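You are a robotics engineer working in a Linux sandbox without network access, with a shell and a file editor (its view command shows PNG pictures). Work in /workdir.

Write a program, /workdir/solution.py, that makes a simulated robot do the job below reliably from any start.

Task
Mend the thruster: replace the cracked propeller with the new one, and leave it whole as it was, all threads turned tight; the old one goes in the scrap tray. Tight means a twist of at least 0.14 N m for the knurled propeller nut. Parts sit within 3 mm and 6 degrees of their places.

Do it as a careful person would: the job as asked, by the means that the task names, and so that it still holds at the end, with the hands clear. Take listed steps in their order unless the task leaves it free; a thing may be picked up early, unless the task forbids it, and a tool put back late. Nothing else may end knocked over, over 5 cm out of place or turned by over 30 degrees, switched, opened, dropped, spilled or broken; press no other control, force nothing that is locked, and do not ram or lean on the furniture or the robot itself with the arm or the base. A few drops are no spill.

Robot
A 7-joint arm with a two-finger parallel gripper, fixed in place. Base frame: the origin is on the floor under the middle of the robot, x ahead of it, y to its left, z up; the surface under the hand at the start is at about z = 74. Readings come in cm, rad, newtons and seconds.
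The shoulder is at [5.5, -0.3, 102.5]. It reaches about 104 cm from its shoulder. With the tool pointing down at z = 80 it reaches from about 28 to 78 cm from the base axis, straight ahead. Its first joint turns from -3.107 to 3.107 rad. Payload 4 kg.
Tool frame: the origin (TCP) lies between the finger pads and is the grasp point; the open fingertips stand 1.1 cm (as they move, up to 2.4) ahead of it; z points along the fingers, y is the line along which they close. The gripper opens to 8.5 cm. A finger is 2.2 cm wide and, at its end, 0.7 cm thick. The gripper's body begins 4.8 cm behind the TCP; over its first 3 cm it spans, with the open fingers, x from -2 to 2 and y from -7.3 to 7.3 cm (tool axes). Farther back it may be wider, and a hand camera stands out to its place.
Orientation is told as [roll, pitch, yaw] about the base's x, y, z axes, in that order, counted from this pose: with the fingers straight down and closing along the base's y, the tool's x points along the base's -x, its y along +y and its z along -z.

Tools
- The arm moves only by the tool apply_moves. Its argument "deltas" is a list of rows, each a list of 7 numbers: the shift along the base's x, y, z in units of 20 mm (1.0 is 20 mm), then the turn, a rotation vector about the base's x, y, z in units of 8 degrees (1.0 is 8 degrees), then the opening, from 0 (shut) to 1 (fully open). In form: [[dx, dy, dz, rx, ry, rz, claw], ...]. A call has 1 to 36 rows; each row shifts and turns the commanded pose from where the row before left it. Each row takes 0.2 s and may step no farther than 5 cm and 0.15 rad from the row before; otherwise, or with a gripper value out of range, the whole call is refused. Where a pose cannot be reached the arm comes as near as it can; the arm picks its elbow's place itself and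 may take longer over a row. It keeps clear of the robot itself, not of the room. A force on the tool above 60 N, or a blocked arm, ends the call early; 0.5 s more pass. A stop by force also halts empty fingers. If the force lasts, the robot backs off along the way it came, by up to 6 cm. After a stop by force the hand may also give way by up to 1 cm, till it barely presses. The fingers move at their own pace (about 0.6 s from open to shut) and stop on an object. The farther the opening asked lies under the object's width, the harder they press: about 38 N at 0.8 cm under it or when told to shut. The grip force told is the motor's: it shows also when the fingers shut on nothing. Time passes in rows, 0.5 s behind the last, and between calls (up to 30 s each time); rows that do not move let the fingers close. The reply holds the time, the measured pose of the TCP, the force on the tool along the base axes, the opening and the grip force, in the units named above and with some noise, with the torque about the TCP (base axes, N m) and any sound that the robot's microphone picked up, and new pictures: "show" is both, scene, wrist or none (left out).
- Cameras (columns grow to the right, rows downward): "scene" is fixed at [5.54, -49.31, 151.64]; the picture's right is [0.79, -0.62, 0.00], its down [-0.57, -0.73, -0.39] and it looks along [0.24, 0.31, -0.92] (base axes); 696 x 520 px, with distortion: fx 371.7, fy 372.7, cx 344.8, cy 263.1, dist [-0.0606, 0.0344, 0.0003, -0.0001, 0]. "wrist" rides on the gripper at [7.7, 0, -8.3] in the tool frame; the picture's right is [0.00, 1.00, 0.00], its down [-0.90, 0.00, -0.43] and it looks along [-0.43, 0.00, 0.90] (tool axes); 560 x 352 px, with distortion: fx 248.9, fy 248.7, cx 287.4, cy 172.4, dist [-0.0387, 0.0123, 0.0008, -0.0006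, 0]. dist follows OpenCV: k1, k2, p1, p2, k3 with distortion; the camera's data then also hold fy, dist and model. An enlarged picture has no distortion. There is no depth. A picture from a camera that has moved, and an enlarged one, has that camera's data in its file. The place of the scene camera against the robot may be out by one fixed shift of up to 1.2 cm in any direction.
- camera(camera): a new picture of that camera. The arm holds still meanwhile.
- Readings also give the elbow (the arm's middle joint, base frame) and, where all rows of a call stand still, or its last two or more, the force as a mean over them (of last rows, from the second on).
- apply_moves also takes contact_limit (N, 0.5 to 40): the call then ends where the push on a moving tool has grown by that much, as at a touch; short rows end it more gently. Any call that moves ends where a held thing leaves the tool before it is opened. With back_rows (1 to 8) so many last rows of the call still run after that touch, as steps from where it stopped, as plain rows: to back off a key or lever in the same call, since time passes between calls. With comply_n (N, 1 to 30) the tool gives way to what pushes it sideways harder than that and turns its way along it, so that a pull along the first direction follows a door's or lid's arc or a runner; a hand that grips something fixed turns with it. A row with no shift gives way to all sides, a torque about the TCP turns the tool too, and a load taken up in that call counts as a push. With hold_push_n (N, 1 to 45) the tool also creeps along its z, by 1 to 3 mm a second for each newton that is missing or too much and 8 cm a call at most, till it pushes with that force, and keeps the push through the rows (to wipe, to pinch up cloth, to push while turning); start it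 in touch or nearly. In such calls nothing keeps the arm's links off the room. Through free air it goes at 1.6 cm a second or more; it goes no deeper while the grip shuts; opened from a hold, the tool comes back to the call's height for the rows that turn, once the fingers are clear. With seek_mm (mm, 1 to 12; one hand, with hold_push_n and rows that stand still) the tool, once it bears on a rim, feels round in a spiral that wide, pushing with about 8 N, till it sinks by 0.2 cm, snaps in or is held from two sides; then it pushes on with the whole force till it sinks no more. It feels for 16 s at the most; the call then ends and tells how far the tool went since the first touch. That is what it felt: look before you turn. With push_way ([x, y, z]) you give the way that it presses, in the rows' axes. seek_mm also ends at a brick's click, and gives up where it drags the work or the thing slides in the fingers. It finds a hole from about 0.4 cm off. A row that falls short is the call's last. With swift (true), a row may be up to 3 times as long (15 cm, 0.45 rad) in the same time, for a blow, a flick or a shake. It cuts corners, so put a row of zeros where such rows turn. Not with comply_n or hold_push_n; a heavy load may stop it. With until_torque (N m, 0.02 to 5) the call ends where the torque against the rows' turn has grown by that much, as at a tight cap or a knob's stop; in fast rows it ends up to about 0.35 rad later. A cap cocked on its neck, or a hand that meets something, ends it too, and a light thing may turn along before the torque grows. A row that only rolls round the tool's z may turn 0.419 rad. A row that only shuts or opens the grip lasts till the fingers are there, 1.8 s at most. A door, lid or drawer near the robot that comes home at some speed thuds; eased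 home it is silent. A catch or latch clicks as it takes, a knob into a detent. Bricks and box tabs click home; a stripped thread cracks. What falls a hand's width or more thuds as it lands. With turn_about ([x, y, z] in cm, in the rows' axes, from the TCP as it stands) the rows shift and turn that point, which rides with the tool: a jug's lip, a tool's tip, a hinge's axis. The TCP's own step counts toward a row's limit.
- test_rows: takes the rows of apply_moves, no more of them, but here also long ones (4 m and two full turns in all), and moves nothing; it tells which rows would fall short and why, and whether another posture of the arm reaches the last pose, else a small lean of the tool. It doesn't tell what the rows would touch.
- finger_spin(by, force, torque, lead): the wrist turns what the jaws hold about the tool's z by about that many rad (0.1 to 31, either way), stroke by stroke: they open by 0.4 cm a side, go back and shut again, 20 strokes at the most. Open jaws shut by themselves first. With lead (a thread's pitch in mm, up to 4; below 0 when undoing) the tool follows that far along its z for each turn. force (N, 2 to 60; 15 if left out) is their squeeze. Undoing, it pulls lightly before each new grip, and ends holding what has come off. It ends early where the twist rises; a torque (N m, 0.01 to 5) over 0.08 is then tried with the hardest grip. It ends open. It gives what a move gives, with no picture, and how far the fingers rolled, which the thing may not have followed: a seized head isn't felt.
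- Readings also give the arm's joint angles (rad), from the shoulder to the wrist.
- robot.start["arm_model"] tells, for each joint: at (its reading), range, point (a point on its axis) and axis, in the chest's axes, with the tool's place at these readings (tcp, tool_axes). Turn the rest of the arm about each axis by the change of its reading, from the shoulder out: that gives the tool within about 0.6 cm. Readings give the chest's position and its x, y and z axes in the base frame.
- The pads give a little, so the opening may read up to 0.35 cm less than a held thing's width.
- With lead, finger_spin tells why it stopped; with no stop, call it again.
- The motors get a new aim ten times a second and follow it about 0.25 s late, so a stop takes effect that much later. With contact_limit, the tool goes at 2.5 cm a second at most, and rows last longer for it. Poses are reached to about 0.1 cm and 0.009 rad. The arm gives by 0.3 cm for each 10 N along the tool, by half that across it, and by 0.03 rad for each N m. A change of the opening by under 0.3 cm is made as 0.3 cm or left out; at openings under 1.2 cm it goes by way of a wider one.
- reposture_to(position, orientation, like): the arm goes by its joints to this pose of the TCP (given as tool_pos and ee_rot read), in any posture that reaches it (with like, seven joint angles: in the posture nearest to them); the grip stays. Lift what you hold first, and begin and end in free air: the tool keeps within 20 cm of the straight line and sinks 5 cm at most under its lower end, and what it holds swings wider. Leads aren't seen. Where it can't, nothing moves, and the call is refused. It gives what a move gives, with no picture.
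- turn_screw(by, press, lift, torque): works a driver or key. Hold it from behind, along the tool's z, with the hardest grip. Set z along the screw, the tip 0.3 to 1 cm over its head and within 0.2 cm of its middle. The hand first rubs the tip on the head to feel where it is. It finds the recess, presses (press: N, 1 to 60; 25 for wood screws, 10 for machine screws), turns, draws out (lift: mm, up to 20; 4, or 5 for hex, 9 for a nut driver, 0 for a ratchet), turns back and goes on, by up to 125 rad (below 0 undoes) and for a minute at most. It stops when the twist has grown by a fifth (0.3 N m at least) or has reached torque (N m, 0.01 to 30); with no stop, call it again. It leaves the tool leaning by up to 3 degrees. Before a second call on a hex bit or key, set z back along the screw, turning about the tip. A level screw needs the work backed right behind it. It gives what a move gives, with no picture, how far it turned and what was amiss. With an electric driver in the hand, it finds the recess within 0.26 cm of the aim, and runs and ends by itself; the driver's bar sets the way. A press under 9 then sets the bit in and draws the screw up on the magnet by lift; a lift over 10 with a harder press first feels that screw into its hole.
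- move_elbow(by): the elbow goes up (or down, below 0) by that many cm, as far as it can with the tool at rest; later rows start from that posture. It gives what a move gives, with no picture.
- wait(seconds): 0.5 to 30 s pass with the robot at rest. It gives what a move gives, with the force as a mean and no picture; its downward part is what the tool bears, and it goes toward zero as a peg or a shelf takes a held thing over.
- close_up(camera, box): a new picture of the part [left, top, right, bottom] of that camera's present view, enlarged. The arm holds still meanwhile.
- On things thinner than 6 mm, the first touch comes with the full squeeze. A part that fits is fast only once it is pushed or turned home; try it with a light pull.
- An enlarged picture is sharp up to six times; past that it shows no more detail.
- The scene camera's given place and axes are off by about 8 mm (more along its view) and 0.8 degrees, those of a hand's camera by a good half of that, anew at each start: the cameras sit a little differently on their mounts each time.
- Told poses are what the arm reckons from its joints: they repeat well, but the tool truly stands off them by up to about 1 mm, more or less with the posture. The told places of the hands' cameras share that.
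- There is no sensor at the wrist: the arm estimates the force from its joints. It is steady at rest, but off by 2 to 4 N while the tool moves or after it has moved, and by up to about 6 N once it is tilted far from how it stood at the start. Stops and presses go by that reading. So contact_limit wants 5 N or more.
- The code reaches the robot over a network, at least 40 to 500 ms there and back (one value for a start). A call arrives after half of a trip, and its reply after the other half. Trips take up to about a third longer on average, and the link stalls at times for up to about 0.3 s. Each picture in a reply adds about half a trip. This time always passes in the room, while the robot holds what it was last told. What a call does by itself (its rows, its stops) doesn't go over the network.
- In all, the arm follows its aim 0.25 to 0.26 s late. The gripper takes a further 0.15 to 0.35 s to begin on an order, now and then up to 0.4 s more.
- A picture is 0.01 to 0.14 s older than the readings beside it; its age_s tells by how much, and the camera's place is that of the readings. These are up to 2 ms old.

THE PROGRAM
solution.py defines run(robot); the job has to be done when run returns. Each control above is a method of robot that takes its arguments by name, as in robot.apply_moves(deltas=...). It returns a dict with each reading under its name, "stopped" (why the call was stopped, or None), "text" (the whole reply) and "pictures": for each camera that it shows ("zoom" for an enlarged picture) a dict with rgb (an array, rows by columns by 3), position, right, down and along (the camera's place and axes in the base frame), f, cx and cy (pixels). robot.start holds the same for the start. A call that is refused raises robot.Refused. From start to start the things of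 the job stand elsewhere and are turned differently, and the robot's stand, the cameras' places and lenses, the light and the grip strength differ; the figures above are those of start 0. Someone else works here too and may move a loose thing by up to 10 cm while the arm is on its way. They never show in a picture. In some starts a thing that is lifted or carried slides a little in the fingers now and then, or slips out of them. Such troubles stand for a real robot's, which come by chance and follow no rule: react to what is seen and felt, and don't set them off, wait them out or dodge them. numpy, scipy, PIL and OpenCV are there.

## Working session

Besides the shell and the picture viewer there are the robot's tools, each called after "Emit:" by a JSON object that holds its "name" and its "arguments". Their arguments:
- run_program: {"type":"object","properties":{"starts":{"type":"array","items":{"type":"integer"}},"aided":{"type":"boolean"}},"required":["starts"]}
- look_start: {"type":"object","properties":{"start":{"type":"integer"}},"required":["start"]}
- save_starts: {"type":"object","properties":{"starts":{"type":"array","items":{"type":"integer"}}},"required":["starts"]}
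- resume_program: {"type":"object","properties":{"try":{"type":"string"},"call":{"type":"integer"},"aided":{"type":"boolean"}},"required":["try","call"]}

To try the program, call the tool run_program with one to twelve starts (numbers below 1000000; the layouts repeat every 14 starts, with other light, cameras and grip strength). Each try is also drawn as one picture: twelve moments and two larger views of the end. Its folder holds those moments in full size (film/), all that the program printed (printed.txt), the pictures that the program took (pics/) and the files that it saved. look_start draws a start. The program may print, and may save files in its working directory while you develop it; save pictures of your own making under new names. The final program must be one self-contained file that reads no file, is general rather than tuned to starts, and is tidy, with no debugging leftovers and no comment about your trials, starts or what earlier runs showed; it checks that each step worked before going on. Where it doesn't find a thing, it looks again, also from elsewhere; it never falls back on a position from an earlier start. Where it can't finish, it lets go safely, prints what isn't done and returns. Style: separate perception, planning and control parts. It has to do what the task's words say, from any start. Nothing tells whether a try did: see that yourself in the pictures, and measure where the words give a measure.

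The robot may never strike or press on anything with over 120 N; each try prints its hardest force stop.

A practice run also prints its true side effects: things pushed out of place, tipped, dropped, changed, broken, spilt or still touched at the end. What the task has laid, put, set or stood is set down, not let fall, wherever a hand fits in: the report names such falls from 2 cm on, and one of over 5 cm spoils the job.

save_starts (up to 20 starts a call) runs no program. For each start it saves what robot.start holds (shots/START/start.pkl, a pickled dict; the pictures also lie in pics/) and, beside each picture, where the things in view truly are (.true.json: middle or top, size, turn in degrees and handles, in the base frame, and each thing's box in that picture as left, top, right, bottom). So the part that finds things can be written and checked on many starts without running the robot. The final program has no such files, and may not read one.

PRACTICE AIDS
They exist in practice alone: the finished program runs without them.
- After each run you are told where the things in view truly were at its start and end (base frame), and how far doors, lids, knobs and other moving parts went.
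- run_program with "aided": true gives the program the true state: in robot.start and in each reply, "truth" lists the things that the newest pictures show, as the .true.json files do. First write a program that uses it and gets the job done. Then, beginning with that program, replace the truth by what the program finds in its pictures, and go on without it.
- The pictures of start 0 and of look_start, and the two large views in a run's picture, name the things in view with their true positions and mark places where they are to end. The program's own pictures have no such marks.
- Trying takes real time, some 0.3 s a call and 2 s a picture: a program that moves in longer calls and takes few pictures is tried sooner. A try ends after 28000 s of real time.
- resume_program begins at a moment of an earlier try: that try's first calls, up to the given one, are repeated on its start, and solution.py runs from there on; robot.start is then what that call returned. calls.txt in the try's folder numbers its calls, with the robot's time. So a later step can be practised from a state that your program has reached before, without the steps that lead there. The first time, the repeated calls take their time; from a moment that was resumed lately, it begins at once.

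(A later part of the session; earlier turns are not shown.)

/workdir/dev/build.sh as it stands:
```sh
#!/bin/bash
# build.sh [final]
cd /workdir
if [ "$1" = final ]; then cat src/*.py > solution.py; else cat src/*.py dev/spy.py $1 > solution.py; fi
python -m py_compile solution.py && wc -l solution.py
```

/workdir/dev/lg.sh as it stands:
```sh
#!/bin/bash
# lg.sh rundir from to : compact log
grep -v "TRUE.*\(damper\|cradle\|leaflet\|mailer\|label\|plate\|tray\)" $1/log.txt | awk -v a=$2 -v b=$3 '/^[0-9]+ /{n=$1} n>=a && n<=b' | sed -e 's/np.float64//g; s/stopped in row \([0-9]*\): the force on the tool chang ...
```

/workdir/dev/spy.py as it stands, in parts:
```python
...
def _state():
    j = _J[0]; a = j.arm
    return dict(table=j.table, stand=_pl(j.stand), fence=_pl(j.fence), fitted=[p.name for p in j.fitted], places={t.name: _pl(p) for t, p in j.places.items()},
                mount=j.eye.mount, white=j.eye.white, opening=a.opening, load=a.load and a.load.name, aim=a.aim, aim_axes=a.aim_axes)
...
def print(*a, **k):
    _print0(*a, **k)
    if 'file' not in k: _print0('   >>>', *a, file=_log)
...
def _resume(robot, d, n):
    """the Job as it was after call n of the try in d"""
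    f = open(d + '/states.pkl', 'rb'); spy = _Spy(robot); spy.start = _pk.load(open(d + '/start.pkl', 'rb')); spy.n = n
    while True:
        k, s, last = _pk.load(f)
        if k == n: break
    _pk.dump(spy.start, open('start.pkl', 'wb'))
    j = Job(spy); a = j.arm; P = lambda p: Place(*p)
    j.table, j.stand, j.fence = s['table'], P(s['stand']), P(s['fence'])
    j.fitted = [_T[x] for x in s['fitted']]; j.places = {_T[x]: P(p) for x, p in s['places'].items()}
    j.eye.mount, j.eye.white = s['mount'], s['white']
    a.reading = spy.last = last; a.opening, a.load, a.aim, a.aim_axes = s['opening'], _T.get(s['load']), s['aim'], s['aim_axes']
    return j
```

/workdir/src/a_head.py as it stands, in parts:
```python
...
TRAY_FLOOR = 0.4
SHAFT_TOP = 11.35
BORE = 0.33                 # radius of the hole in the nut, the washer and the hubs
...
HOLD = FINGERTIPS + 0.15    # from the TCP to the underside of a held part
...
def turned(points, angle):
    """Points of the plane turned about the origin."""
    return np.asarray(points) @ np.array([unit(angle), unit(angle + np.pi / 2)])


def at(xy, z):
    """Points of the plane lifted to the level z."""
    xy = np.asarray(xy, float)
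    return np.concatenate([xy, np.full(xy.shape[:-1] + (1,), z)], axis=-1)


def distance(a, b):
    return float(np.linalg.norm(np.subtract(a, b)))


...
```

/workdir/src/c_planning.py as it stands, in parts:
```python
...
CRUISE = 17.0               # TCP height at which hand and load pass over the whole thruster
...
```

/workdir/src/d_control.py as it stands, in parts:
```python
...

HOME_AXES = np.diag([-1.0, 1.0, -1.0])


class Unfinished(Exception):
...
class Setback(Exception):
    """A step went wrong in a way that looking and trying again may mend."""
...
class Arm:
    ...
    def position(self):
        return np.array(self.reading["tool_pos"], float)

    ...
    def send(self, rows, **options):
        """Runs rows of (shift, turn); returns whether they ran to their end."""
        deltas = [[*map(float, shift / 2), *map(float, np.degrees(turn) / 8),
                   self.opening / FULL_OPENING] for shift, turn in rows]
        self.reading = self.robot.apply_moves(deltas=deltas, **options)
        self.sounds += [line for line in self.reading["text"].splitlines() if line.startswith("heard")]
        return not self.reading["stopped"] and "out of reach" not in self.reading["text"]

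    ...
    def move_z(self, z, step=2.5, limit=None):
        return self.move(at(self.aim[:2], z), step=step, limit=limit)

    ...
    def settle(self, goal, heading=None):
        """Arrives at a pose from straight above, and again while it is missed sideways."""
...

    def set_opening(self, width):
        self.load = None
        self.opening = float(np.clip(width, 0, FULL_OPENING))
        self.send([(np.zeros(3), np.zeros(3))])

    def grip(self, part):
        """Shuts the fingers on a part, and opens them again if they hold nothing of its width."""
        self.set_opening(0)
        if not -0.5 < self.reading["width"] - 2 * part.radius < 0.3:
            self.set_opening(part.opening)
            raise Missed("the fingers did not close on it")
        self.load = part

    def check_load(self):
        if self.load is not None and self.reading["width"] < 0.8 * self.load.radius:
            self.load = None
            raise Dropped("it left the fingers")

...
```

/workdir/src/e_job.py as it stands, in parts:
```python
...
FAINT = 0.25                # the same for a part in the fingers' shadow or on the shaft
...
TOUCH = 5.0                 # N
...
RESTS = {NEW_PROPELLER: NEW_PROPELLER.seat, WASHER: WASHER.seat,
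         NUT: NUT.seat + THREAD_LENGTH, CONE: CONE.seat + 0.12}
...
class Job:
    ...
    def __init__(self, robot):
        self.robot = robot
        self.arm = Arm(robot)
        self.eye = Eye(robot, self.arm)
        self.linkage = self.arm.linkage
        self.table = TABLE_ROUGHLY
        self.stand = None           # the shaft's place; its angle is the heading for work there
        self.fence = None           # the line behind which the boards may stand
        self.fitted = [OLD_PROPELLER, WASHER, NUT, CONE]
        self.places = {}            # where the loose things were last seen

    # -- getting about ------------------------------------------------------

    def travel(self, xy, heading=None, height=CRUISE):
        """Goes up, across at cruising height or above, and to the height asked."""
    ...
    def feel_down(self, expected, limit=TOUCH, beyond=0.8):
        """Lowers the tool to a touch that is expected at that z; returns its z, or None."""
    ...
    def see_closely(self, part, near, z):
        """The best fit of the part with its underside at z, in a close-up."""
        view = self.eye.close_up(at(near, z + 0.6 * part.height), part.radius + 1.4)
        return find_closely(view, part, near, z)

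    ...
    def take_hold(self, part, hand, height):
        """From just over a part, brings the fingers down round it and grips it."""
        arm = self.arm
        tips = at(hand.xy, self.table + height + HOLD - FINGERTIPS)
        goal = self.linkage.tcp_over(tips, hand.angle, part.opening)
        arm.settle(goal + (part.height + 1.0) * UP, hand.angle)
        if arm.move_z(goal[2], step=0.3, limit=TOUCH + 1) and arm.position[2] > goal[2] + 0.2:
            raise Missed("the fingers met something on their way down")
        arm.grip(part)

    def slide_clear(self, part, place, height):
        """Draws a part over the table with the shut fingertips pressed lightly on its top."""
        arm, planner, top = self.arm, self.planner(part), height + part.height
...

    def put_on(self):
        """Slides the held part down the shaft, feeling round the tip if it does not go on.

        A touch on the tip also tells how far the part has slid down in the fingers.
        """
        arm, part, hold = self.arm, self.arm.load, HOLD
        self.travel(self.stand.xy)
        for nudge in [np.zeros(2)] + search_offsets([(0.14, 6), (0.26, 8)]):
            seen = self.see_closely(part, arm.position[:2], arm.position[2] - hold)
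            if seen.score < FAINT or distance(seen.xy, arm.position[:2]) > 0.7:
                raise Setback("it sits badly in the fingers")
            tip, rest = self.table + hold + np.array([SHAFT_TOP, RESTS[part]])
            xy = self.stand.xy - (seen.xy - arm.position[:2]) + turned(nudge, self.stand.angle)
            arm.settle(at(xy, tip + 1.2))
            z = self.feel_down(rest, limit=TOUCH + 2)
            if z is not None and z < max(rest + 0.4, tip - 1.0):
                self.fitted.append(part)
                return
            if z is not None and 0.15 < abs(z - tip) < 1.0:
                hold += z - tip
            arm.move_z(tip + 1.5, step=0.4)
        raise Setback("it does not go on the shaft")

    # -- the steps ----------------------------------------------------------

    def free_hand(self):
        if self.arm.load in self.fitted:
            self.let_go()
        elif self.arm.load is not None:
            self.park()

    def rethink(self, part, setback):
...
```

```bash
cd /workdir && for s in 6 3; do n=$(grep -n "slide_clear" runs/019_start$s/log.txt | head -1 | sed 's/^[0-9]*:\([0-9]*\) .*/\1/'); dev/lg.sh runs/019_start$s $((n-1)) $((n+11)) 150 | grep -v "settle\|travel"; done; for s in 9 12; do echo $s; awk '/close_up<see_closely<put_on/{f=1;next} f&&/TRUE/{print} f&&/find_closely/{print; f=0} /feel_down<put_on/&&/force on/{print $1,$2,$7,$8,$9,$13,$14,$15,$16}' runs/019_start$s/log.txt | grep -v "damper\|tray\|leaflet\|cracked" | sed -e 's/np.float64//g; s/Place(xy=array//; s/\(\.[0-9][0-9][0-9]\)[0-9]*/\1/g; s/angle=0.0,//; s/  */ /g' | cut -c1-110 | head -42; done
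```

```text
127 look<look_over<locate camera 
 find_widely ['new propeller'] ([ 37.897, -53.856]), angle=(2.4), score=0.875)
 slide ['new propeller'] [ 39.311 -52.441]
129 set_opening<slide_clear<pick_up t 407.2 [37.85, -53.81, 90.98] [0.002, -0.003, 1.316] F [-1.2, -2.2, 2.7] w 0.0 j 0.291 -0.661 
130 move<feel_down<slide_clear {'cl': 7.0} t 415.0 [37.85, -53.76, 78.28] [0.002, -0.003, 1.316] F [-1.6, -0.7, 2.7] w 0.0 j 0.271 -0.63 
131 move<feel_down<slide_clear {'cl': 5.0} t 417.7 [37.87, -53.79, 77.49] [0.002, -0.003, 1.316] F [-1.5, 0.0, 2.0] w 0.0 j 0.269 -0.628 TOUCH11 
132 move<slide_clear<pick_up t 418.5 [37.9, -53.85, 77.46] [-0.002, 0.0, 1.316] F [-1.7, -0.1, 7.1] w 0.0 j 0.269 -0.627 
133 move<slide_clear<pick_up t 420.4 [39.2, -52.56, 77.47] [-0.002, 0.001, 1.316] F [-2.0, -2.4, 8.8] w 0.0 j 0.272 -0.653 
134 move<slide_clear<pick_up t 421.8 [39.26, -52.36, 78.97] [0.0, -0.002, 1.316] F [0.5, 0.3, 1.3] w 0.0 j 0.274 -0.656 
137 look<look_over<locate camera 
 TRUE new propeller [39.2, -52.4, 74.5] -43.0 0 rel [ -0.07 -0.07 -19.55]
 find_widely ['new propeller'] ([ 39.265, -52.468]), angle=(2.4), score=0.872)
138 set_opening<hover<pick_up t 427.5 [39.28, -52.34, 94.03] [-0.002, -0.003, 0.791] F [-1.5, -1.2, 2.8] w 2.81 j 0.421 -1.171 
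125 look<look_over<locate camera 
 find_widely ['new propeller'] ([ 75.391, -15.985]), angle=(1.52), score=0.892)
 slide ['new propeller'] [ 78.22 -13.156]
127 set_opening<slide_clear<pick_up t 441.7 [75.33, -15.95, 91.02] [-0.052, 0.004, 1.312] F [0.0, 1.3, 0.1] w 0.0 j 0.323 -1.536 
128 move<feel_down<slide_clear {'cl': 7.0} t 449.8 [75.31, -15.96, 78.39] [-0.002, -0.005, 1.313] F [1.7, 1.2, -0.5] w 0.0 j 0.305 -1.517 
129 move<feel_down<slide_clear {'cl': 5.0} t 453.1 [75.39, -15.95, 77.46] [-0.002, -0.003, 1.313] F [-0.4, 2.2, -0.8] w 0.0 j 0.305 -1.517 TOUCH11 
130 move<slide_clear<pick_up t 454.4 [75.39, -15.99, 77.46] [-0.004, 0.002, 1.313] F [-1.2, -0.1, 4.1] w 0.0 j 0.307 -1.52 
131 move<slide_clear<pick_up t 458.2 [78.17, -13.23, 77.46] [-0.047, -0.003, 1.309] F [-1.2, -0.7, 5.6] w 0.0 j 0.309 -1.585 
132 move<slide_clear<pick_up t 460.0 [78.09, -13.16, 79.04] [-0.047, -0.005, 1.309] F [0.9, 1.8, -0.8] w 0.0 j 0.309 -1.585 
135 look<look_over<locate camera 
 TRUE new propeller [78.2, -13.3, 74.5] 86.0 0 rel [ 1.58 -0.08 -19.49]
 find_widely ['new propeller'] ([ 78.22 , -13.136]), angle=(1.52), score=0.905)
136 set_opening<hover<pick_up t 466.7 [76.62, -13.2, 94.01] [-0.107, 0.016, 1.571] F [1.0, 1.6, -1.1] w 2.8 j 0.281 -1.323 
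9
 TRUE new propeller [27.3, -62.8, 89.0] 44.0 0 rel [-0.09 -0.06 -1.77]
 find_closely ['new propeller'] ([ 27.494, -62.621]), score=0.739)
144 move<feel_down<put_on [27.43, -62.78, 83.43] F [3.3, 0.0, 3.8]
 TRUE blue clamp washer [27.4, -62.8, 88.8] -134.0 0 rel [-0.09 -0.09 -2.16]
 find_closely ['washer'] ([ 27.488, -62.684]), score=0.598)
169 move<feel_down<put_on [27.49, -62.78, 84.64] F [4.5, 0.6, 2.0]
 TRUE knurled propeller nut [27.5, -62.8, 89.1] -138.0 1 rel [ 0.07 -0.06 -1.75]
 find_closely ['propeller nut'] ([ 27.617, -62.583]), score=0.747)
197 move<feel_down<put_on [27.27, -62.9, 87.63] F [3.7, 0.3, 2.4]
199 move<feel_down<put_on [27.25, -62.9, 87.62] F [2.9, -2.6, 0.9]
 TRUE knurled propeller nut [27.2, -62.9, 87.6] -138.0 1 rel [-0.08 -0.01 -1.82]
 find_closely ['propeller nut'] ([ 27.153, -62.925]), score=0.655)
205 move<feel_down<put_on [27.47, -62.74, 85.96] F [2.0, -0.6, 1.2]
207 move<feel_down<put_on [27.47, -62.74, 85.96] F [2.7, -1.0, 1.2]
 TRUE yellow spinner cone [27.4, -62.8, 89.8] -135.0 1 rel [-0.05 -0.03 -1.21]
 find_closely ['spinner cone'] ([ 27.467, -62.681]), score=0.770)
241 move<feel_down<put_on [27.41, -62.8, 87.58] F [5.3, 0.3, 1.3]
243 move<feel_down<put_on [27.42, -62.79, 87.54] F [5.1, 1.4, 1.4]
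 TRUE yellow spinner cone [27.4, -62.9, 88.3] -135.0 1 rel [-0.04 -0.04 -1.17]
 find_closely ['spinner cone'] ([ 27.292, -63.054]), score=0.458)
249 move<feel_down<put_on [27.54, -62.65, 87.6] F [3.9, -1.4, 2.6]
251 move<feel_down<put_on [27.53, -62.67, 87.61] F [4.0, -2.3, 1.1]
 TRUE yellow spinner cone [27.5, -62.6, 87.9] -135.0 1 rel [-0.06 0. -1.21]
 find_closely ['spinner cone'] ([ 27.396, -62.723]), score=0.395)
259 move<feel_down<put_on [27.56, -62.76, 87.58] F [5.3, -0.5, 1.7]
261 move<feel_down<put_on [27.53, -62.74, 87.54] F [4.2, -1.2, 0.4]
 TRUE yellow spinner cone [27.5, -62.8, 87.9] -135.0 1 rel [-0.03 -0.06 -1.22]
 find_closely ['spinner cone'] ([ 27.281, -62.858]), score=0.437)
269 move<feel_down<put_on [27.69, -62.73, 87.7] F [3.5, -0.7, 2.2]
271 move<feel_down<put_on [27.74, -62.77, 87.71] F [3.8, -1.1, 1.9]
 TRUE yellow spinner cone [27.7, -62.8, 87.8] -135.0 1 rel [-0.05 -0.03 -1.22]
 find_closely ['spinner cone'] ([ 27.677, -62.831]), score=0.645)
277 move<feel_down<put_on [27.61, -62.76, 87.63] F [3.6, -1.6, 2.2]
279 move<feel_down<put_on [27.56, -62.72, 87.61] F [3.9, 0.9, 3.1]
 TRUE yellow spinner cone [27.6, -62.8, 88.0] -135.0 1 rel [-0.03 -0.06 -1.25]
 find_closely ['spinner cone'] ([ 27.586, -62.806]), score=0.625)
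285 move<feel_down<put_on [27.52, -62.62, 87.62] F [2.3, -1.0, 0.6]
287 move<feel_down<put_on [27.52, -62.67, 87.57] F [4.1, -0.3, 1.7]
 TRUE yellow spinner cone [27.6, -62.6, 88.1] -135.0 1 rel [ 0. -0.03 -1.15]
 find_closely ['spinner cone'] ([ 27.517, -62.659]), score=0.625)
293 move<feel_down<put_on [27.48, -62.68, 87.52] F [5.4, -4.1, -1.9]
295 move<feel_down<put_on [27.47, -62.68, 87.48] F [3.8, -4.5, 1.4]
12
 TRUE new propeller [34.5, -55.8, 88.9] 45.0 0 rel [-0.1 -0.08 -2. ]
 find_closely ['new propeller'] ([ 34.64 , -55.684]), score=0.772)
145 move<feel_down<put_on [34.59, -55.72, 83.47] F [0.3, 2.0, 0.1]
 TRUE blue clamp washer [34.5, -55.7, 88.8] -135.0 0 rel [-0.07 -0.03 -2.2 ]
 find_closely ['washer'] ([ 34.61 , -55.685]), score=0.698)
172 move<feel_down<put_on [34.54, -55.72, 84.67] F [-0.7, 1.1, 0.7]
 TRUE knurled propeller nut [34.5, -55.8, 89.1] -136.0 2 rel [-0.06 -0.1 -1.9 ]
 find_closely ['propeller nut'] ([ 34.625, -55.646]), score=0.873)
201 move<feel_down<put_on [34.59, -55.67, 85.98] F [0.2, 1.7, -0.4]
 TRUE yellow spinner cone [34.6, -55.7, 89.8] -135.0 0 rel [-0.08 -0.03 -1.26]
 find_closely ['spinner cone'] ([ 34.672, -55.703]), score=0.895)
237 move<feel_down<put_on [34.63, -55.69, 87.7] F [-1.2, 1.0, 0.5]
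239 move<feel_down<put_on [34.63, -55.66, 87.67] F [-0.2, 0.5, -0.2]
 TRUE yellow spinner cone [34.6, -55.7, 88.2] -135.0 0 rel [-0.07 -0.05 -1.31]
 find_closely ['spinner cone'] ([ 34.555, -55.874]), score=0.479)
245 move<feel_down<put_on [34.71, -55.43, 87.82] F [0.1, 0.8, 0.1]
247 move<feel_down<put_on [34.76, -55.53, 87.82] F [-1.3, 1.9, 0.4]
 TRUE yellow spinner cone [34.7, -55.5, 87.9] -135.0 0 rel [-0.04 -0.02 -1.26]
 find_closely ['spinner cone'] ([ 34.654, -55.71 ]), score=0.479)
255 move<feel_down<put_on [34.58, -55.62, 87.63] F [-1.6, -0.5, -2.0]
257 move<feel_down<put_on [34.59, -55.58, 87.7] F [-1.6, -0.5, -1.6]
 TRUE yellow spinner cone [34.5, -55.5, 87.9] -135.0 1 rel [-0.1 0. -1.35]
 find_closely ['spinner cone'] ([ 34.495, -55.67 ]), score=0.437)
263 move<feel_down<put_on [34.73, -55.67, 87.76] F [-1.1, 1.9, 0.2]
265 move<feel_down<put_on [34.79, -55.61, 87.81] F [-1.1, 1.8, -1.0]
 TRUE yellow spinner cone [34.7, -55.7, 87.9] -135.0 1 rel [-0.07 -0.06 -1.3 ]
 find_closely ['spinner cone'] ([ 34.693, -55.775]), score=0.479)
271 move<feel_down<put_on [34.75, -55.52, 87.81] F [-0.7, 1.5, -1.1]
273 move<feel_down<put_on [34.78, -55.55, 87.81] F [-0.1, 1.6, 0.1]
 TRUE yellow spinner cone [34.8, -55.6, 87.9] -135.0 1 rel [ 0.01 -0.08 -1.24]
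 find_closely ['spinner cone'] ([ 34.728, -55.716]), score=0.729)
283 move<feel_down<put_on [34.75, -55.41, 87.81] F [-0.4, 1.1, 0.5]
285 move<feel_down<put_on [34.74, -55.4, 87.83] F [-0.4, 2.0, -1.4]
 TRUE yellow spinner cone [34.7, -55.4, 87.9] -135.0 1 rel [-0.05 0. -1.25]
 find_closely ['spinner cone'] ([ 34.735, -55.44 ]), score=0.854)
295 move<feel_down<put_on [34.59, -55.59, 87.65] F [-0.7, -1.4, -1.0]
297 move<feel_down<put_on [34.57, -55.57, 87.7] F [0.3, 0.7, 0.2]
 TRUE yellow spinner cone [34.6, -55.6, 88.1] -135.0 1 rel [-0.03 -0.09 -1.24]
 find_closely ['spinner cone'] ([ 34.642, -55.557]), score=0.895)
305 move<feel_down<put_on [34.48, -55.65, 87.05] F [2.4, -1.5, -0.5]
```

```bash
cd /workdir && grep -n "close_up<see_closely<put_on" runs/019_start9/log.txt | head -6 | cut -c1-60; grep calibrate runs/019_start9/log.txt; dev/lg.sh runs/019_start9 236 243 170
cat > dev/x_seek.py <<'E'


def run(robot):
    d, n = _js.load(open('/workdir/dev/resume.json'))
    j = _resume(robot, d, n); arm = j.arm; part = arm.load
    seen = j.see_closely(part, arm.position[:2], arm.position[2] - HOLD)
    xy = j.stand.xy - (seen.xy - arm.position[:2])
    tip, rest = j.table + HOLD + np.array([SHAFT_TOP, RESTS[part]])
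    for off in ([0, 0], [0.2, 0], [0, 0.2], [-0.3, 0], [0, -0.3], [0.3, 0.25]):
        arm.settle(at(xy + turned(off, j.stand.angle), tip + 1.2))
        z = j.feel_down(rest, limit=7)
        msg = f'{off} first {z - tip:.2f}'
        if z > rest + 0.3:
            t0 = arm.reading['t']
            arm.send([(np.zeros(3), np.zeros(3))] * 2, hold_push_n=12, seek_mm=5)
            arm.aim = arm.position
            msg += f' after {arm.position[2] - tip:.2f} (rest {rest - tip:.2f}) xy {turned(arm.position[:2] - xy, -j.stand.angle)} {arm.reading["t"] - t0:.0f}s F {arm.reading["ft_force"]} ' + str(arm.reading['stopped']) + arm.reading['text'].split('chest axes')[-1][80:]
        print(msg)
        arm.move_z(j.table + CRUISE, step=0.4)
        s = j.see_closely(part, arm.position[:2], arm.position[2] - HOLD); print('    in hand', turned(s.xy - arm.position[:2], -j.stand.angle), round(s.score, 2))
E
dev/build.sh dev/x_seek.py; echo '["/workdir/runs/019_start9", 236]' > dev/resume.json
```

```text
247:140 close_up<see_closely<put_on close_up {'box': [207, 1
291:165 close_up<see_closely<put_on close_up {'box': [202, 1
334:192 close_up<see_closely<put_on close_up {'box': [191, 1
347:201 close_up<see_closely<put_on close_up {'box': [189, 1
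399:237 close_up<see_closely<put_on close_up {'box': [199, 1
411:245 close_up<see_closely<put_on close_up {'box': [197, 1
       calibrate [] (array([ 0.372, -0.184, -0.225,  0.006,  0.003,  0.003]), Place(xy=array([ 27.454, -62.745]), angle=np.float64(-2.3562716788165776), score=0.2983713462765195))
236 move<travel<put_on t 778.3 [27.45, -62.77, 91.01] [0.0, 0.002, 0.78] F [3.8, -1.0, 1.4] w 2.0 j 0.407 -0.979 
237 close_up<see_closely<put_on close_up {'box': [199, 185, 358, 285]}
 TRUE yellow spinner cone [27.4, -62.8, 89.8] -135.0 1 rel [-0.05 -0.03 -1.21]
 find_closely ['spinner cone'] ([ 27.467, -62.681]), angle=0.0, score=0.770)
238 move<settle<put_on t 779.5 [27.46, -62.86, 89.76] [0.0, 0.002, 0.78] F [3.4, -0.8, 1.2] w 2.0 j 0.405 -0.974 
239 move<settle<put_on t 780.8 [27.43, -62.84, 89.08] [0.0, 0.002, 0.78] F [4.2, 0.2, 0.7] w 2.0 j 0.403 -0.972 
240 move<feel_down<put_on {'cl': 9.0} t 782.4 [27.46, -62.8, 87.92] [0.002, 0.002, 0.78] F [2.9, -0.5, 2.8] w 2.0 j 0.401 -0.969 
241 move<feel_down<put_on {'cl': 7.0} t 784.6 [27.41, -62.8, 87.58] [0.002, 0.002, 0.78] F [5.3, 0.3, 1.3] w 2.0 j 0.401 -0.967 TOUCH8 
242 move<feel_down<put_on t 785.5 [27.4, -62.83, 87.84] [0.0, 0.002, 0.78] F [2.5, -0.6, 1.1] w 2.0 j 0.401 -0.967 
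243 move<feel_down<put_on {'cl': 7.0} t 787.8 [27.42, -62.79, 87.54] [0.002, 0.0, 0.78] F [5.1, 1.4, 1.4] w 2.0 j 0.401 -0.967 TOUCH7 
1325 solution.py
```

Emit:
{"name": "resume_program", "arguments": {"try": "019_start9", "call": 236}}

```text
start 9: the program ran to its end; ended at 889 s after 59 calls; force stops 0; side effects: thrust cone is still touched; picture: runs/020_start9/film.png
truly, at the start (base frame, cm): new propeller middle [32.4, -40.1, 74.5], turned 41.0 degrees; blue clamp washer middle [27.4, -62.8, 82.5], turned -135.0 degrees; knurled propeller nut middle [27.4, -62.8, 83.6], turned -135.0 degrees; yellow spinner cone middle [27.4, -62.8, 85.6], turned -135.0 degrees; cracked propeller middle [27.4, -62.8, 81.5], turned -135.0 degrees; scrap tray top [17.8, -71.6, 74.4], turned -33.0 degrees
truly, at the end (base frame, cm): new propeller middle [27.4, -62.8, 81.5], turned 45.0 degrees; blue clamp washer middle [27.4, -62.8, 82.5], turned -135.0 degrees; knurled propeller nut middle [27.4, -62.8, 83.6], turned -138.0 degrees; yellow spinner cone middle [27.4, -62.8, 89.9], turned -135.0 degrees; cracked propeller middle [17.6, -71.7, 74.9], turned -33.0 degrees; scrap tray top [17.8, -71.6, 74.4], turned -33.0 degrees; scrap tray middle [17.8, -71.6, 75.2], turned -33.0 degrees; thruster leaflet middle [50.7, -78.1, 87.3], turned -141.0 degrees; orange camera cradle middle [8.3, -93.9, 74.7], turned -129.0 degrees
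truly, parts that move: teal mailer right inner wall turns from 90 (shut) to 0 (open) degrees: 0 at the start, 0 to 0 on the way, 0 at the end; teal mailer right wall top turns from 90 (shut) to 0 (open) degrees: 0 at the start, 0 to 0 on the way, 0 at the end
[0, 0] first -0.32 after -0.93 (rest -0.93) xy [ 0.006 -0.094] 5s F [4.3, 0.4, 1.9] stopped in row 2: it sank and bears again, or is held from two sides; the commanded pose is now the measured oneand bears again, or is held from two sides; the commanded pose is now the measured one
    in hand [-0.064 -0.039] 0.79
[0.2, 0] first -0.18 after -1.01 (rest -0.93) xy [-0.114 -0.016] 5s F [3.3, -0.5, 4.0] stopped in row 2: it sank and bears again, or is held from two sides; the commanded pose is now the measured oneand bears again, or is held from two sides; the commanded pose is now the measured one
    in hand [-0.069 -0.013] 0.79
[0, 0.2] first -0.21 after -1.01 (rest -0.93) xy [-0.051 -0.079] 5s F [3.7, -0.7, 3.3] stopped in row 2: it sank and bears again, or is held from two sides; the commanded pose is now the measured oneand bears again, or is held from two sides; the commanded pose is now the measured one
    in hand [-0.044  0.005] 0.79
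[-0.3, 0] first -0.23 after -1.04 (rest -0.93) xy [-0.107 -0.094] 6s F [4.1, 0.5, 2.9] stopped in row 2: it sank and bears again, or is held from two sides; the commanded pose is now the measured oneand bears again, or is held from two sides; the commanded pose is now the measured one
    in hand [-0.088  0.025] 0.79
[0, -0.3] first -0.26 after -1.05 (rest -0.93) xy [-0.029 -0.101] 4s F [5.5, -0.1, 3.8] stopped in row 2: it sank and bears again, or is held from two sides; the commanded pose is now the measured oneand bears again, or is held from two sides; the commanded pose is now the measured one
    in hand [-0.032  0.02 ] 0.75
[0.3, 0.25] first -0.27 after -1.15 (rest -0.93) xy [-0.185 -0.058] 10s F [3.3, -0.8, 2.5] stopped in row 2: it sank and bears again, or is held from two sides; the commanded pose is now the measured oneand bears again, or is held from two sides; the commanded pose is now the measured one
    in hand [-0.114  0.029] 0.79
```

```bash
cd /workdir && sed -i "s/ + str(arm.reading\['stopped'\]).*/ + str(arm.reading['stopped'])[17:70]/" dev/x_seek.py && python - <<'E'
s=open('/workdir/dev/x_seek.py').read()
s=s.replace("d, n = _js.load(open('/workdir/dev/resume.json'))","d = '/workdir/runs/019_start9'; f = open(d + '/states.pkl', 'rb'); n = min(((abs(r[2]['t'] - robot.start['t']), r[0]) for r in [_pk.load(f) for _ in range(300)]))[1]")
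open('/workdir/dev/x_seek.py','w').write(s)
E
dev/build.sh dev/x_seek.py
```

```text
1325 solution.py
```

Emit:
{"name": "resume_program", "arguments": {"try": "019_start9", "call": 191}}

```text
start 9: the program ran to its end; ended at 929 s after 246 calls; force stops 0; side effects: thrust nut is still touched; picture: runs/021_start9/film.png
truly, at the start (base frame, cm): new propeller middle [32.4, -40.1, 74.5], turned 41.0 degrees; blue clamp washer middle [27.4, -62.8, 82.5], turned -135.0 degrees; knurled propeller nut middle [27.4, -62.8, 83.6], turned -135.0 degrees; yellow spinner cone middle [27.4, -62.8, 85.6], turned -135.0 degrees; cracked propeller middle [27.4, -62.8, 81.5], turned -135.0 degrees; scrap tray top [17.8, -71.6, 74.4], turned -33.0 degrees
truly, at the end (base frame, cm): new propeller middle [27.4, -62.8, 81.5], turned 45.0 degrees; blue clamp washer middle [27.4, -62.8, 82.5], turned -135.0 degrees; knurled propeller nut middle [27.3, -63.0, 89.5], turned -158.0 degrees; yellow spinner cone middle [18.8, -55.6, 75.3], turned -135.0 degrees; cracked propeller middle [17.6, -71.7, 74.9], turned -33.0 degrees; scrap tray top [17.8, -71.6, 74.4], turned -33.0 degrees; scrap tray middle [17.8, -71.6, 75.2], turned -33.0 degrees; thruster leaflet middle [50.7, -78.1, 87.3], turned -141.0 degrees; orange camera cradle middle [8.3, -93.9, 74.7], turned -129.0 degrees
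truly, parts that move: teal mailer right inner wall turns from 90 (shut) to 0 (open) degrees: 0 at the start, 0 to 0 on the way, 0 at the end; teal mailer right wall top turns from 90 (shut) to 0 (open) degrees: 0 at the start, 0 to 0 on the way, 0 at the end
[0, 0] first -1.97
    in hand [-0.204  0.001] 0.77
[0.2, 0] first -0.28 after -1.98 (rest -1.83) xy [-0.199  0.03 ] 6s F [4.4, -0.3, 1.9]  it sank and bears again, or is held from two sides; 
    in hand [-0.162 -0.018] 0.75
[0, 0.2] first -0.36 after -2.02 (rest -1.83) xy [-0.22   0.023] 5s F [4.5, -2.0, 3.0]  it sank and bears again, or is held from two sides; 
    in hand [-0.208 -0.033] 0.77
[-0.3, 0] first -2.02
    in hand [-0.177 -0.018] 0.75
[0, -0.3] first -0.35 after -2.04 (rest -1.83) xy [-0.27  0.03] 6s F [1.7, -0.2, 4.6]  it sank and bears again, or is held from two sides; 
    in hand [-0.175 -0.02 ] 0.76
[0.3, 0.25] first -0.86 after -1.22 (rest -1.83) xy [-0.058  0.086] 11s F [2.7, -0.4, 1.7]  it sank and bears again, or is held from two sides; 
    in hand [ 0.189 -0.049] 0.58
```

Emit:
{"name": "resume_program", "arguments": {"try": "019_start9", "call": 164}}

```text
start 9: the program ran to its end; ended at 594 s after 59 calls; force stops 0; side effects: thrust washer is still touched; picture: runs/022_start9/film.png
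truly, at the start (base frame, cm): new propeller middle [32.4, -40.1, 74.5], turned 41.0 degrees; blue clamp washer middle [27.4, -62.8, 82.5], turned -135.0 degrees; knurled propeller nut middle [27.4, -62.8, 83.6], turned -135.0 degrees; yellow spinner cone middle [27.4, -62.8, 85.6], turned -135.0 degrees; cracked propeller middle [27.4, -62.8, 81.5], turned -135.0 degrees; scrap tray top [17.8, -71.6, 74.4], turned -33.0 degrees
truly, at the end (base frame, cm): new propeller middle [27.4, -62.9, 81.5], turned 45.0 degrees; blue clamp washer middle [27.5, -62.8, 88.9], turned -134.0 degrees; knurled propeller nut middle [24.8, -50.6, 74.6], turned -138.0 degrees; yellow spinner cone middle [18.8, -55.6, 75.3], turned -135.0 degrees; cracked propeller middle [17.6, -71.7, 74.9], turned -33.0 degrees; scrap tray top [17.8, -71.6, 74.4], turned -33.0 degrees; scrap tray middle [17.8, -71.6, 75.2], turned -33.0 degrees; thruster leaflet middle [50.7, -78.1, 87.3], turned -141.0 degrees; orange camera cradle middle [8.3, -93.9, 74.7], turned -129.0 degrees
truly, parts that move: teal mailer right inner wall turns from 90 (shut) to 0 (open) degrees: 0 at the start, 0 to 0 on the way, 0 at the end; teal mailer right wall top turns from 90 (shut) to 0 (open) degrees: 0 at the start, 0 to 0 on the way, 0 at the end
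[0, 0] first -3.28
    in hand [ 0.009 -0.039] 0.63
[0.2, 0] first -0.36 after -3.34 (rest -3.25) xy [ 0.012 -0.079] 4s F [4.0, 1.2, 1.6]  it sank and bears again, or is held from two sides; 
    in hand [-0.068 -0.04 ] 0.62
[0, 0.2] first -0.23 after -3.34 (rest -3.25) xy [-0.072 -0.023] 6s F [4.4, -0.4, 3.3]  it sank and bears again, or is held from two sides; 
    in hand [-0.077 -0.019] 0.63
[-0.3, 0] first -0.26 after -3.35 (rest -3.25) xy [-0.072 -0.065] 6s F [3.6, -2.1, 2.5]  it sank and bears again, or is held from two sides; 
    in hand [-0.084  0.033] 0.63
[0, -0.3] first -3.36
    in hand [-0.074 -0.022] 0.64
[0.3, 0.25] first -0.25 after -3.37 (rest -3.25) xy [-0.115 -0.094] 9s F [3.1, -1.5, 3.4]  it sank and bears again, or is held from two sides; 
    in hand [-0.056 -0.021] 0.62
```

Emit:
{"name": "resume_program", "arguments": {"try": "019_start9", "call": 139}}

```text
start 9: the program ran to its end; ended at 561 s after 55 calls; force stops 0; side effects: thrust new is still touched; picture: runs/023_start9/film.png
truly, at the start (base frame, cm): new propeller middle [32.4, -40.1, 74.5], turned 41.0 degrees; blue clamp washer middle [27.4, -62.8, 82.5], turned -135.0 degrees; knurled propeller nut middle [27.4, -62.8, 83.6], turned -135.0 degrees; yellow spinner cone middle [27.4, -62.8, 85.6], turned -135.0 degrees; cracked propeller middle [27.4, -62.8, 81.5], turned -135.0 degrees; scrap tray top [17.8, -71.6, 74.4], turned -33.0 degrees
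truly, at the end (base frame, cm): new propeller middle [27.0, -63.9, 89.2], turned 43.0 degrees; blue clamp washer middle [14.8, -59.2, 74.4], turned -135.0 degrees; knurled propeller nut middle [24.8, -50.6, 74.6], turned -138.0 degrees; yellow spinner cone middle [18.8, -55.6, 75.3], turned -135.0 degrees; cracked propeller middle [17.6, -71.7, 74.9], turned -33.0 degrees; scrap tray top [17.8, -71.6, 74.4], turned -33.0 degrees; scrap tray middle [17.8, -71.6, 75.2], turned -33.0 degrees; thruster leaflet middle [50.7, -78.1, 87.3], turned -141.0 degrees; orange camera cradle middle [8.3, -93.9, 74.7], turned -129.0 degrees
truly, parts that move: teal mailer right inner wall turns from 90 (shut) to 0 (open) degrees: 0 at the start, 0 to 0 on the way, 0 at the end; teal mailer right wall top turns from 90 (shut) to 0 (open) degrees: 0 at the start, 0 to 0 on the way, 0 at the end
[0, 0] first -0.29 after -4.48 (rest -4.35) xy [-0.246 -0.037] 6s F [3.6, -0.3, 1.5]  it sank and bears again, or is held from two sides; 
    in hand [-0.092 -0.029] 0.73
[0.2, 0] first -0.29 after -4.49 (rest -4.35) xy [-0.232 -0.079] 9s F [2.9, -1.6, 2.2]  it sank and bears again, or is held from two sides; 
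    in hand [-0.177  0.005] 0.74
[0, 0.2] first -0.30 after -4.48 (rest -4.35) xy [-0.253 -0.015] 7s F [4.8, 0.1, 2.9]  it sank and bears again, or is held from two sides; 
    in hand [-0.077 -0.043] 0.73
[-0.3, 0] first -4.48
    in hand [-0.038 -0.024] 0.72
[0, -0.3] first -0.29 after -4.48 (rest -4.35) xy [-0.281 -0.029] 7s F [1.7, -0.5, 1.1]  it sank and bears again, or is held from two sides; 
    in hand [-0.109 -0.042] 0.73
[0.3, 0.25] first -0.29 after -1.27 (rest -4.35) xy [0.836 0.466] 7s F [5.3, -2.3, 2.8]  it sank and bears again, or is held from two sides; 
    in hand [-0.071  0.016] 0.48
```

```bash
cd /workdir && grep -h "TRUE yellow\|grip<take_hold" runs/019_start3/log.txt | cut -c1-110; echo; grep -h "TRUE blue clamp\|grip<take_hold" runs/019_start13/log.txt | cut -c1-110
```

```text
      TRUE yellow spinner cone [68.8, -20.0, 85.6] -90.0 0 rel [ 16.88  -5.83 -19.44]
38 set_opening<grip<take_hold  t 66.6 [68.8, -19.95, 86.85] [-0.002, 0.004, 1.569] F [0.7, 0.9, 1.5] w 2.0 j3,
      TRUE yellow spinner cone [68.8, -20.0, 89.7] -90.0 0 rel [-0.03 -0.07 -1.22]
58 set_opening<grip<take_hold  t 102.0 [68.8, -19.94, 85.44] [-0.002, 0.003, 1.569] F [0.5, 1.5, 0.1] w 2.8 j3
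      TRUE yellow spinner cone [57.8, -21.3, 75.3] -90.0 0 rel [-10.98  -1.3  -15.7 ]
84 set_opening<grip<take_hold  t 357.2 [68.8, -19.99, 84.71] [-0.002, 0.002, 1.572] F [0.4, 0.6, 0.4] w 2.2 j3
106 set_opening<grip<take_hold  t 398.2 [68.71, -19.93, 83.54] [-0.002, 0.002, 1.573] F [0.8, 1.6, 0.4] w 1.8 
145 set_opening<grip<take_hold  t 483.9 [78.03, -13.2, 76.8] [-0.042, 0.0, 1.517] F [0.6, 1.3, 0.9] w 1.8 j3,7
170 set_opening<grip<take_hold  t 528.6 [47.73, -20.22, 76.54] [0.0, 0.002, 1.569] F [0.7, 0.4, 0.2] w 1.8 j3,
195 set_opening<grip<take_hold  t 573.6 [55.77, -7.74, 76.64] [0.0, 0.002, 1.578] F [1.6, 1.8, 1.8] w 2.2 j3,7
222 set_opening<grip<take_hold  t 621.2 [57.48, -14.66, 76.57] [0.002, 0.002, 1.578] F [0.1, 1.4, -0.1] w 2.6 
256 set_opening<grip<take_hold  t 870.5 [57.75, -21.31, 76.59] [0.002, 0.002, 1.574] F [2.1, 2.1, 1.0] w 2.0 j
      TRUE yellow spinner cone [68.7, -20.0, 89.8] -116.0 0 rel [ 0.03 -0.02 -1.13]
      TRUE yellow spinner cone [68.8, -20.0, 85.6] -115.0 0 rel [ 0.11 -0.04 -5.36]

      TRUE blue clamp washer [38.0, -52.2, 82.5] -135.0 0 rel [  6.82 -11.35 -22.46]
40 set_opening<grip<take_hold  t 55.3 [38.05, -52.2, 86.87] [-0.002, -0.002, 0.784] F [-2.2, 0.6, 0.9] w 1.99 
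60 set_opening<grip<take_hold  t 84.6 [38.03, -52.21, 85.43] [-0.002, -0.002, 0.786] F [-2.4, -0.9, 1.1] w 2.8
86 set_opening<grip<take_hold  t 337.2 [38.08, -52.12, 84.63] [0.0, -0.002, 0.792] F [0.7, -0.9, 0.7] w 2.21 j
      TRUE blue clamp washer [38.0, -52.1, 88.8] -135.0 1 rel [-0.05  0.01 -2.13]
      TRUE blue clamp washer [36.1, -39.5, 74.4] -135.0 0 rel [ -1.97  12.66 -16.51]
110 set_opening<grip<take_hold  t 372.1 [38.12, -52.23, 83.5] [0.002, -0.001, 0.792] F [1.7, -2.1, 0.0] w 1.8 
141 set_opening<grip<take_hold  t 427.2 [53.89, -42.56, 76.59] [0.002, 0.0, 0.143] F [1.7, -2.5, 0.4] w 1.8 j3
168 set_opening<grip<take_hold  t 465.1 [36.16, -39.5, 76.57] [0.002, 0.0, 0.789] F [1.9, 0.0, 0.8] w 2.21 j3,
      TRUE blue clamp washer [38.1, -52.1, 88.9] -167.0 0 rel [-0.05  0.   -2.06]
      TRUE blue clamp washer [38.0, -52.2, 82.5] -167.0 0 rel [-0.09 -0.03 -8.51]
191 set_opening<grip<take_hold  t 499.1 [26.44, -48.78, 76.54] [0.002, 0.0, 0.789] F [-0.2, -2.4, 0.7] w 2.81 
229 set_opening<grip<take_hold  t 742.0 [30.52, -44.14, 76.56] [0.0, -0.002, 0.786] F [1.4, -1.4, -1.5] w 1.99
```

```bash
cd /workdir && python - <<'E'
def sub(f,a,b):
    s=open(f).read(); assert s.count(a)==1,(f,a,s.count(a)); open(f,'w').write(s.replace(a,b))
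def between(f,a,b,new):
    s=open(f).read(); i=s.index(a); j=s.index(b,i); open(f,'w').write(s[:i]+new+s[j:])
sub('src/a_head.py','SHAFT_TOP = 11.35','SHAFT_TOP = 11.2')
f='src/d_control.py'
sub(f,'''    def set_opening(self''','''    def seek_hole(self):
        """With the load bearing on the shaft's tip, feels round until it sinks and bears again."""
        self.send([STILL] * 2, hold_push_n=12, seek_mm=4)
        self.aim = self.position
        self.check_load()

    def set_opening(self''')
s=open(f).read().replace("[(np.zeros(3), np.zeros(3))]","[STILL]").replace("HOME_AXES = np.diag([-1.0, 1.0, -1.0])\n","HOME_AXES = np.diag([-1.0, 1.0, -1.0])\nSTILL = (np.zeros(3), np.zeros(3))\n"); open(f,'w').write(s)
f='src/e_job.py'
between(f,"    def put_on(self","    # -- the steps",'''    def put_on(self):
        """Slides the held part down the shaft, allowing for how it sits in the fingers."""
        arm, part = self.arm, self.arm.load
        self.travel(self.stand.xy)
        seen = self.see_closely(part, arm.position[:2], arm.position[2] - self.hold)
        offset = seen.xy - arm.position[:2]
        if seen.score < FAINT or np.linalg.norm(offset) > 0.7:
            raise Setback("it sits badly in the fingers")
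        tip, rest = self.table + self.hold + np.array([SHAFT_TOP, RESTS[part]])
        arm.settle(at(self.stand.xy - offset, tip + 1.4))
        z = self.feel_down(rest, limit=TOUCH + 2)
        if z is not None and z > rest + 0.2:
            arm.seek_hole()
        if abs(arm.position[2] - rest) > 0.6 or distance(arm.position[:2] + offset, self.stand.xy) > 0.55:
            arm.move_z(tip + 1.5, step=0.4)
            raise Setback("it does not go on the shaft")
        self.fitted.append(part)

''')
sub(f,"""        arm.grip(part)

    def slide_clear""","""        arm.grip(part)
        self.hold = arm.position[2] - self.table - height

    def slide_clear""")
sub(f,"""were last seen
""","""were last seen
        self.hold = HOLD            # from the TCP to the underside of the part that is held
""")
s=open('dev/spy.py').read().replace("return dict(table=j.table,","return dict(hold=j.hold, table=j.table,").replace("    j.eye.mount, j.eye.white =","    j.hold = s.get('hold', HOLD)\n    j.eye.mount, j.eye.white =");open('dev/spy.py','w').write(s)
E
dev/build.sh
cat > dev/sum.sh <<'E'
#!/bin/bash
# sum.sh NNN : one line per try
for d in /workdir/runs/$1_start*; do python - $d <<'P'
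import sys,re
d=sys.argv[1]; L=open(d+'/log.txt').read().split('\n')
def sc(tag,fn):
    o=[]
    for i,l in enumerate(L):
        if tag in l:
            for x in L[i+1:i+25]:
                if re.match(r'\d+ ',x): break
                if fn in x: o.append(x.split("'")[1].split()[-1][:3]+re.search(r'score=(-?[\d.]{1,4})',x).group(1)[1:])
    return ' '.join(o)
print(d.split('/')[-1],'cal',[re.search(r'score=([\d.]{4})',l).group(1) if 'score' in l else None for l in L if 'calibrate [' in l],'seek',sum('seek_hole' in l for l in L),'slide',sum(' slide [' in l for l in L),'| wide',sc('look<look_over','find_widely'),'| near',sc('see_closely<pick_up','find_closely'),'| hand',sc('see_closely<put_on','find_closely'),'| seat',sc('see_closely<check','find_closely'))
P
done
E
chmod +x dev/sum.sh; dev/sum.sh 019
```

```text
1310 solution.py
019_start1 cal ['0.45'] seek 0 slide 0 | wide tra.67 tra.77 pro.78 pro.76 pro.89 was.91 nut.95 con.89 | near pro.81 was.90 nut.83 con.0 | hand pro.56 was.49 nut.65 con.77 | seat pro.41 was.58 nut.61 con.0
019_start12 cal ['0.36'] seek 0 slide 0 | wide tra.66 tra.75 pro.77 pro.76 pro.92 was.93 nut.96 con.89 | near pro.90 was.93 nut.88 con.0 | hand pro.77 was.69 nut.87 con.89 con.47 con.47 con.43 con.47 con.72 con.85 con.89 | seat pro.40 was.52 nut.65 con.0
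019_start13 cal ['0.27'] seek 0 slide 0 | wide tra.63 tra.76 pro.75 pro.74 pro.89 was.92 nut.95 con.87 | near pro.86 was.89 nut.77 con.0 | hand pro.63 was.54 nut.72 con.77 | seat pro.46 was.58 nut.57 con.0
019_start3 cal ['0.34'] seek 0 slide 1 | wide tra.67 tra.77 pro.78 pro.77 pro.89 pro.90 pro.91 was.94 nut.97 con.88 | near pro.87 pro.88 was.91 nut.82 con.0 | hand pro.69 was.52 nut.60 con.77 | seat pro.42 was.58 nut.70 con.0
019_start5 cal ['0.24'] seek 0 slide 0 | wide tra.67 tra.75 pro.66 pro.65 pro.89 was.91 was.93 was.90 nut.97 con.89 | near pro.86 was.0 was.93 nut.88 con.0 | hand pro.48 was.40 nut.49 con.83 | seat pro.36 was.47 nut.60 con.91
019_start6 cal ['0.39'] seek 0 slide 1 | wide tra.64 tra.74 pro.78 pro.76 pro.87 pro.87 was.95 nut.96 con.86 | near pro.88 was.89 nut.75 con.0 | hand pro.67 was.56 nut.69 con.83 | seat pro.46 was.60 nut.66 con.0
019_start7 cal ['0.41'] seek 0 slide 0 | wide tra.62 tra.76 pro.70 pro.69 pro.88 was.95 nut.98 con.85 | near pro.84 was.91 nut.86 con.0 | hand pro.68 was.58 nut.71 con.60 con.43 | seat pro.41 was.56 nut.73 con.0
019_start9 cal ['0.29'] seek 0 slide 0 | wide tra.63 tra.77 pro.77 pro.76 pro.92 was.94 nut.97 con.84 con.85 | near pro.90 was.91 nut.85 con.0 con.0 | hand pro.73 was.59 nut.74 nut.65 con.77 con.45 con.39 con.43 con.64 con.62 con.62 con.37 con.35 con.70 con.66 con.66 con.70 con.70 con.68 con.72 con.77 | seat pro.40 was.55 nut.64 con.0
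```

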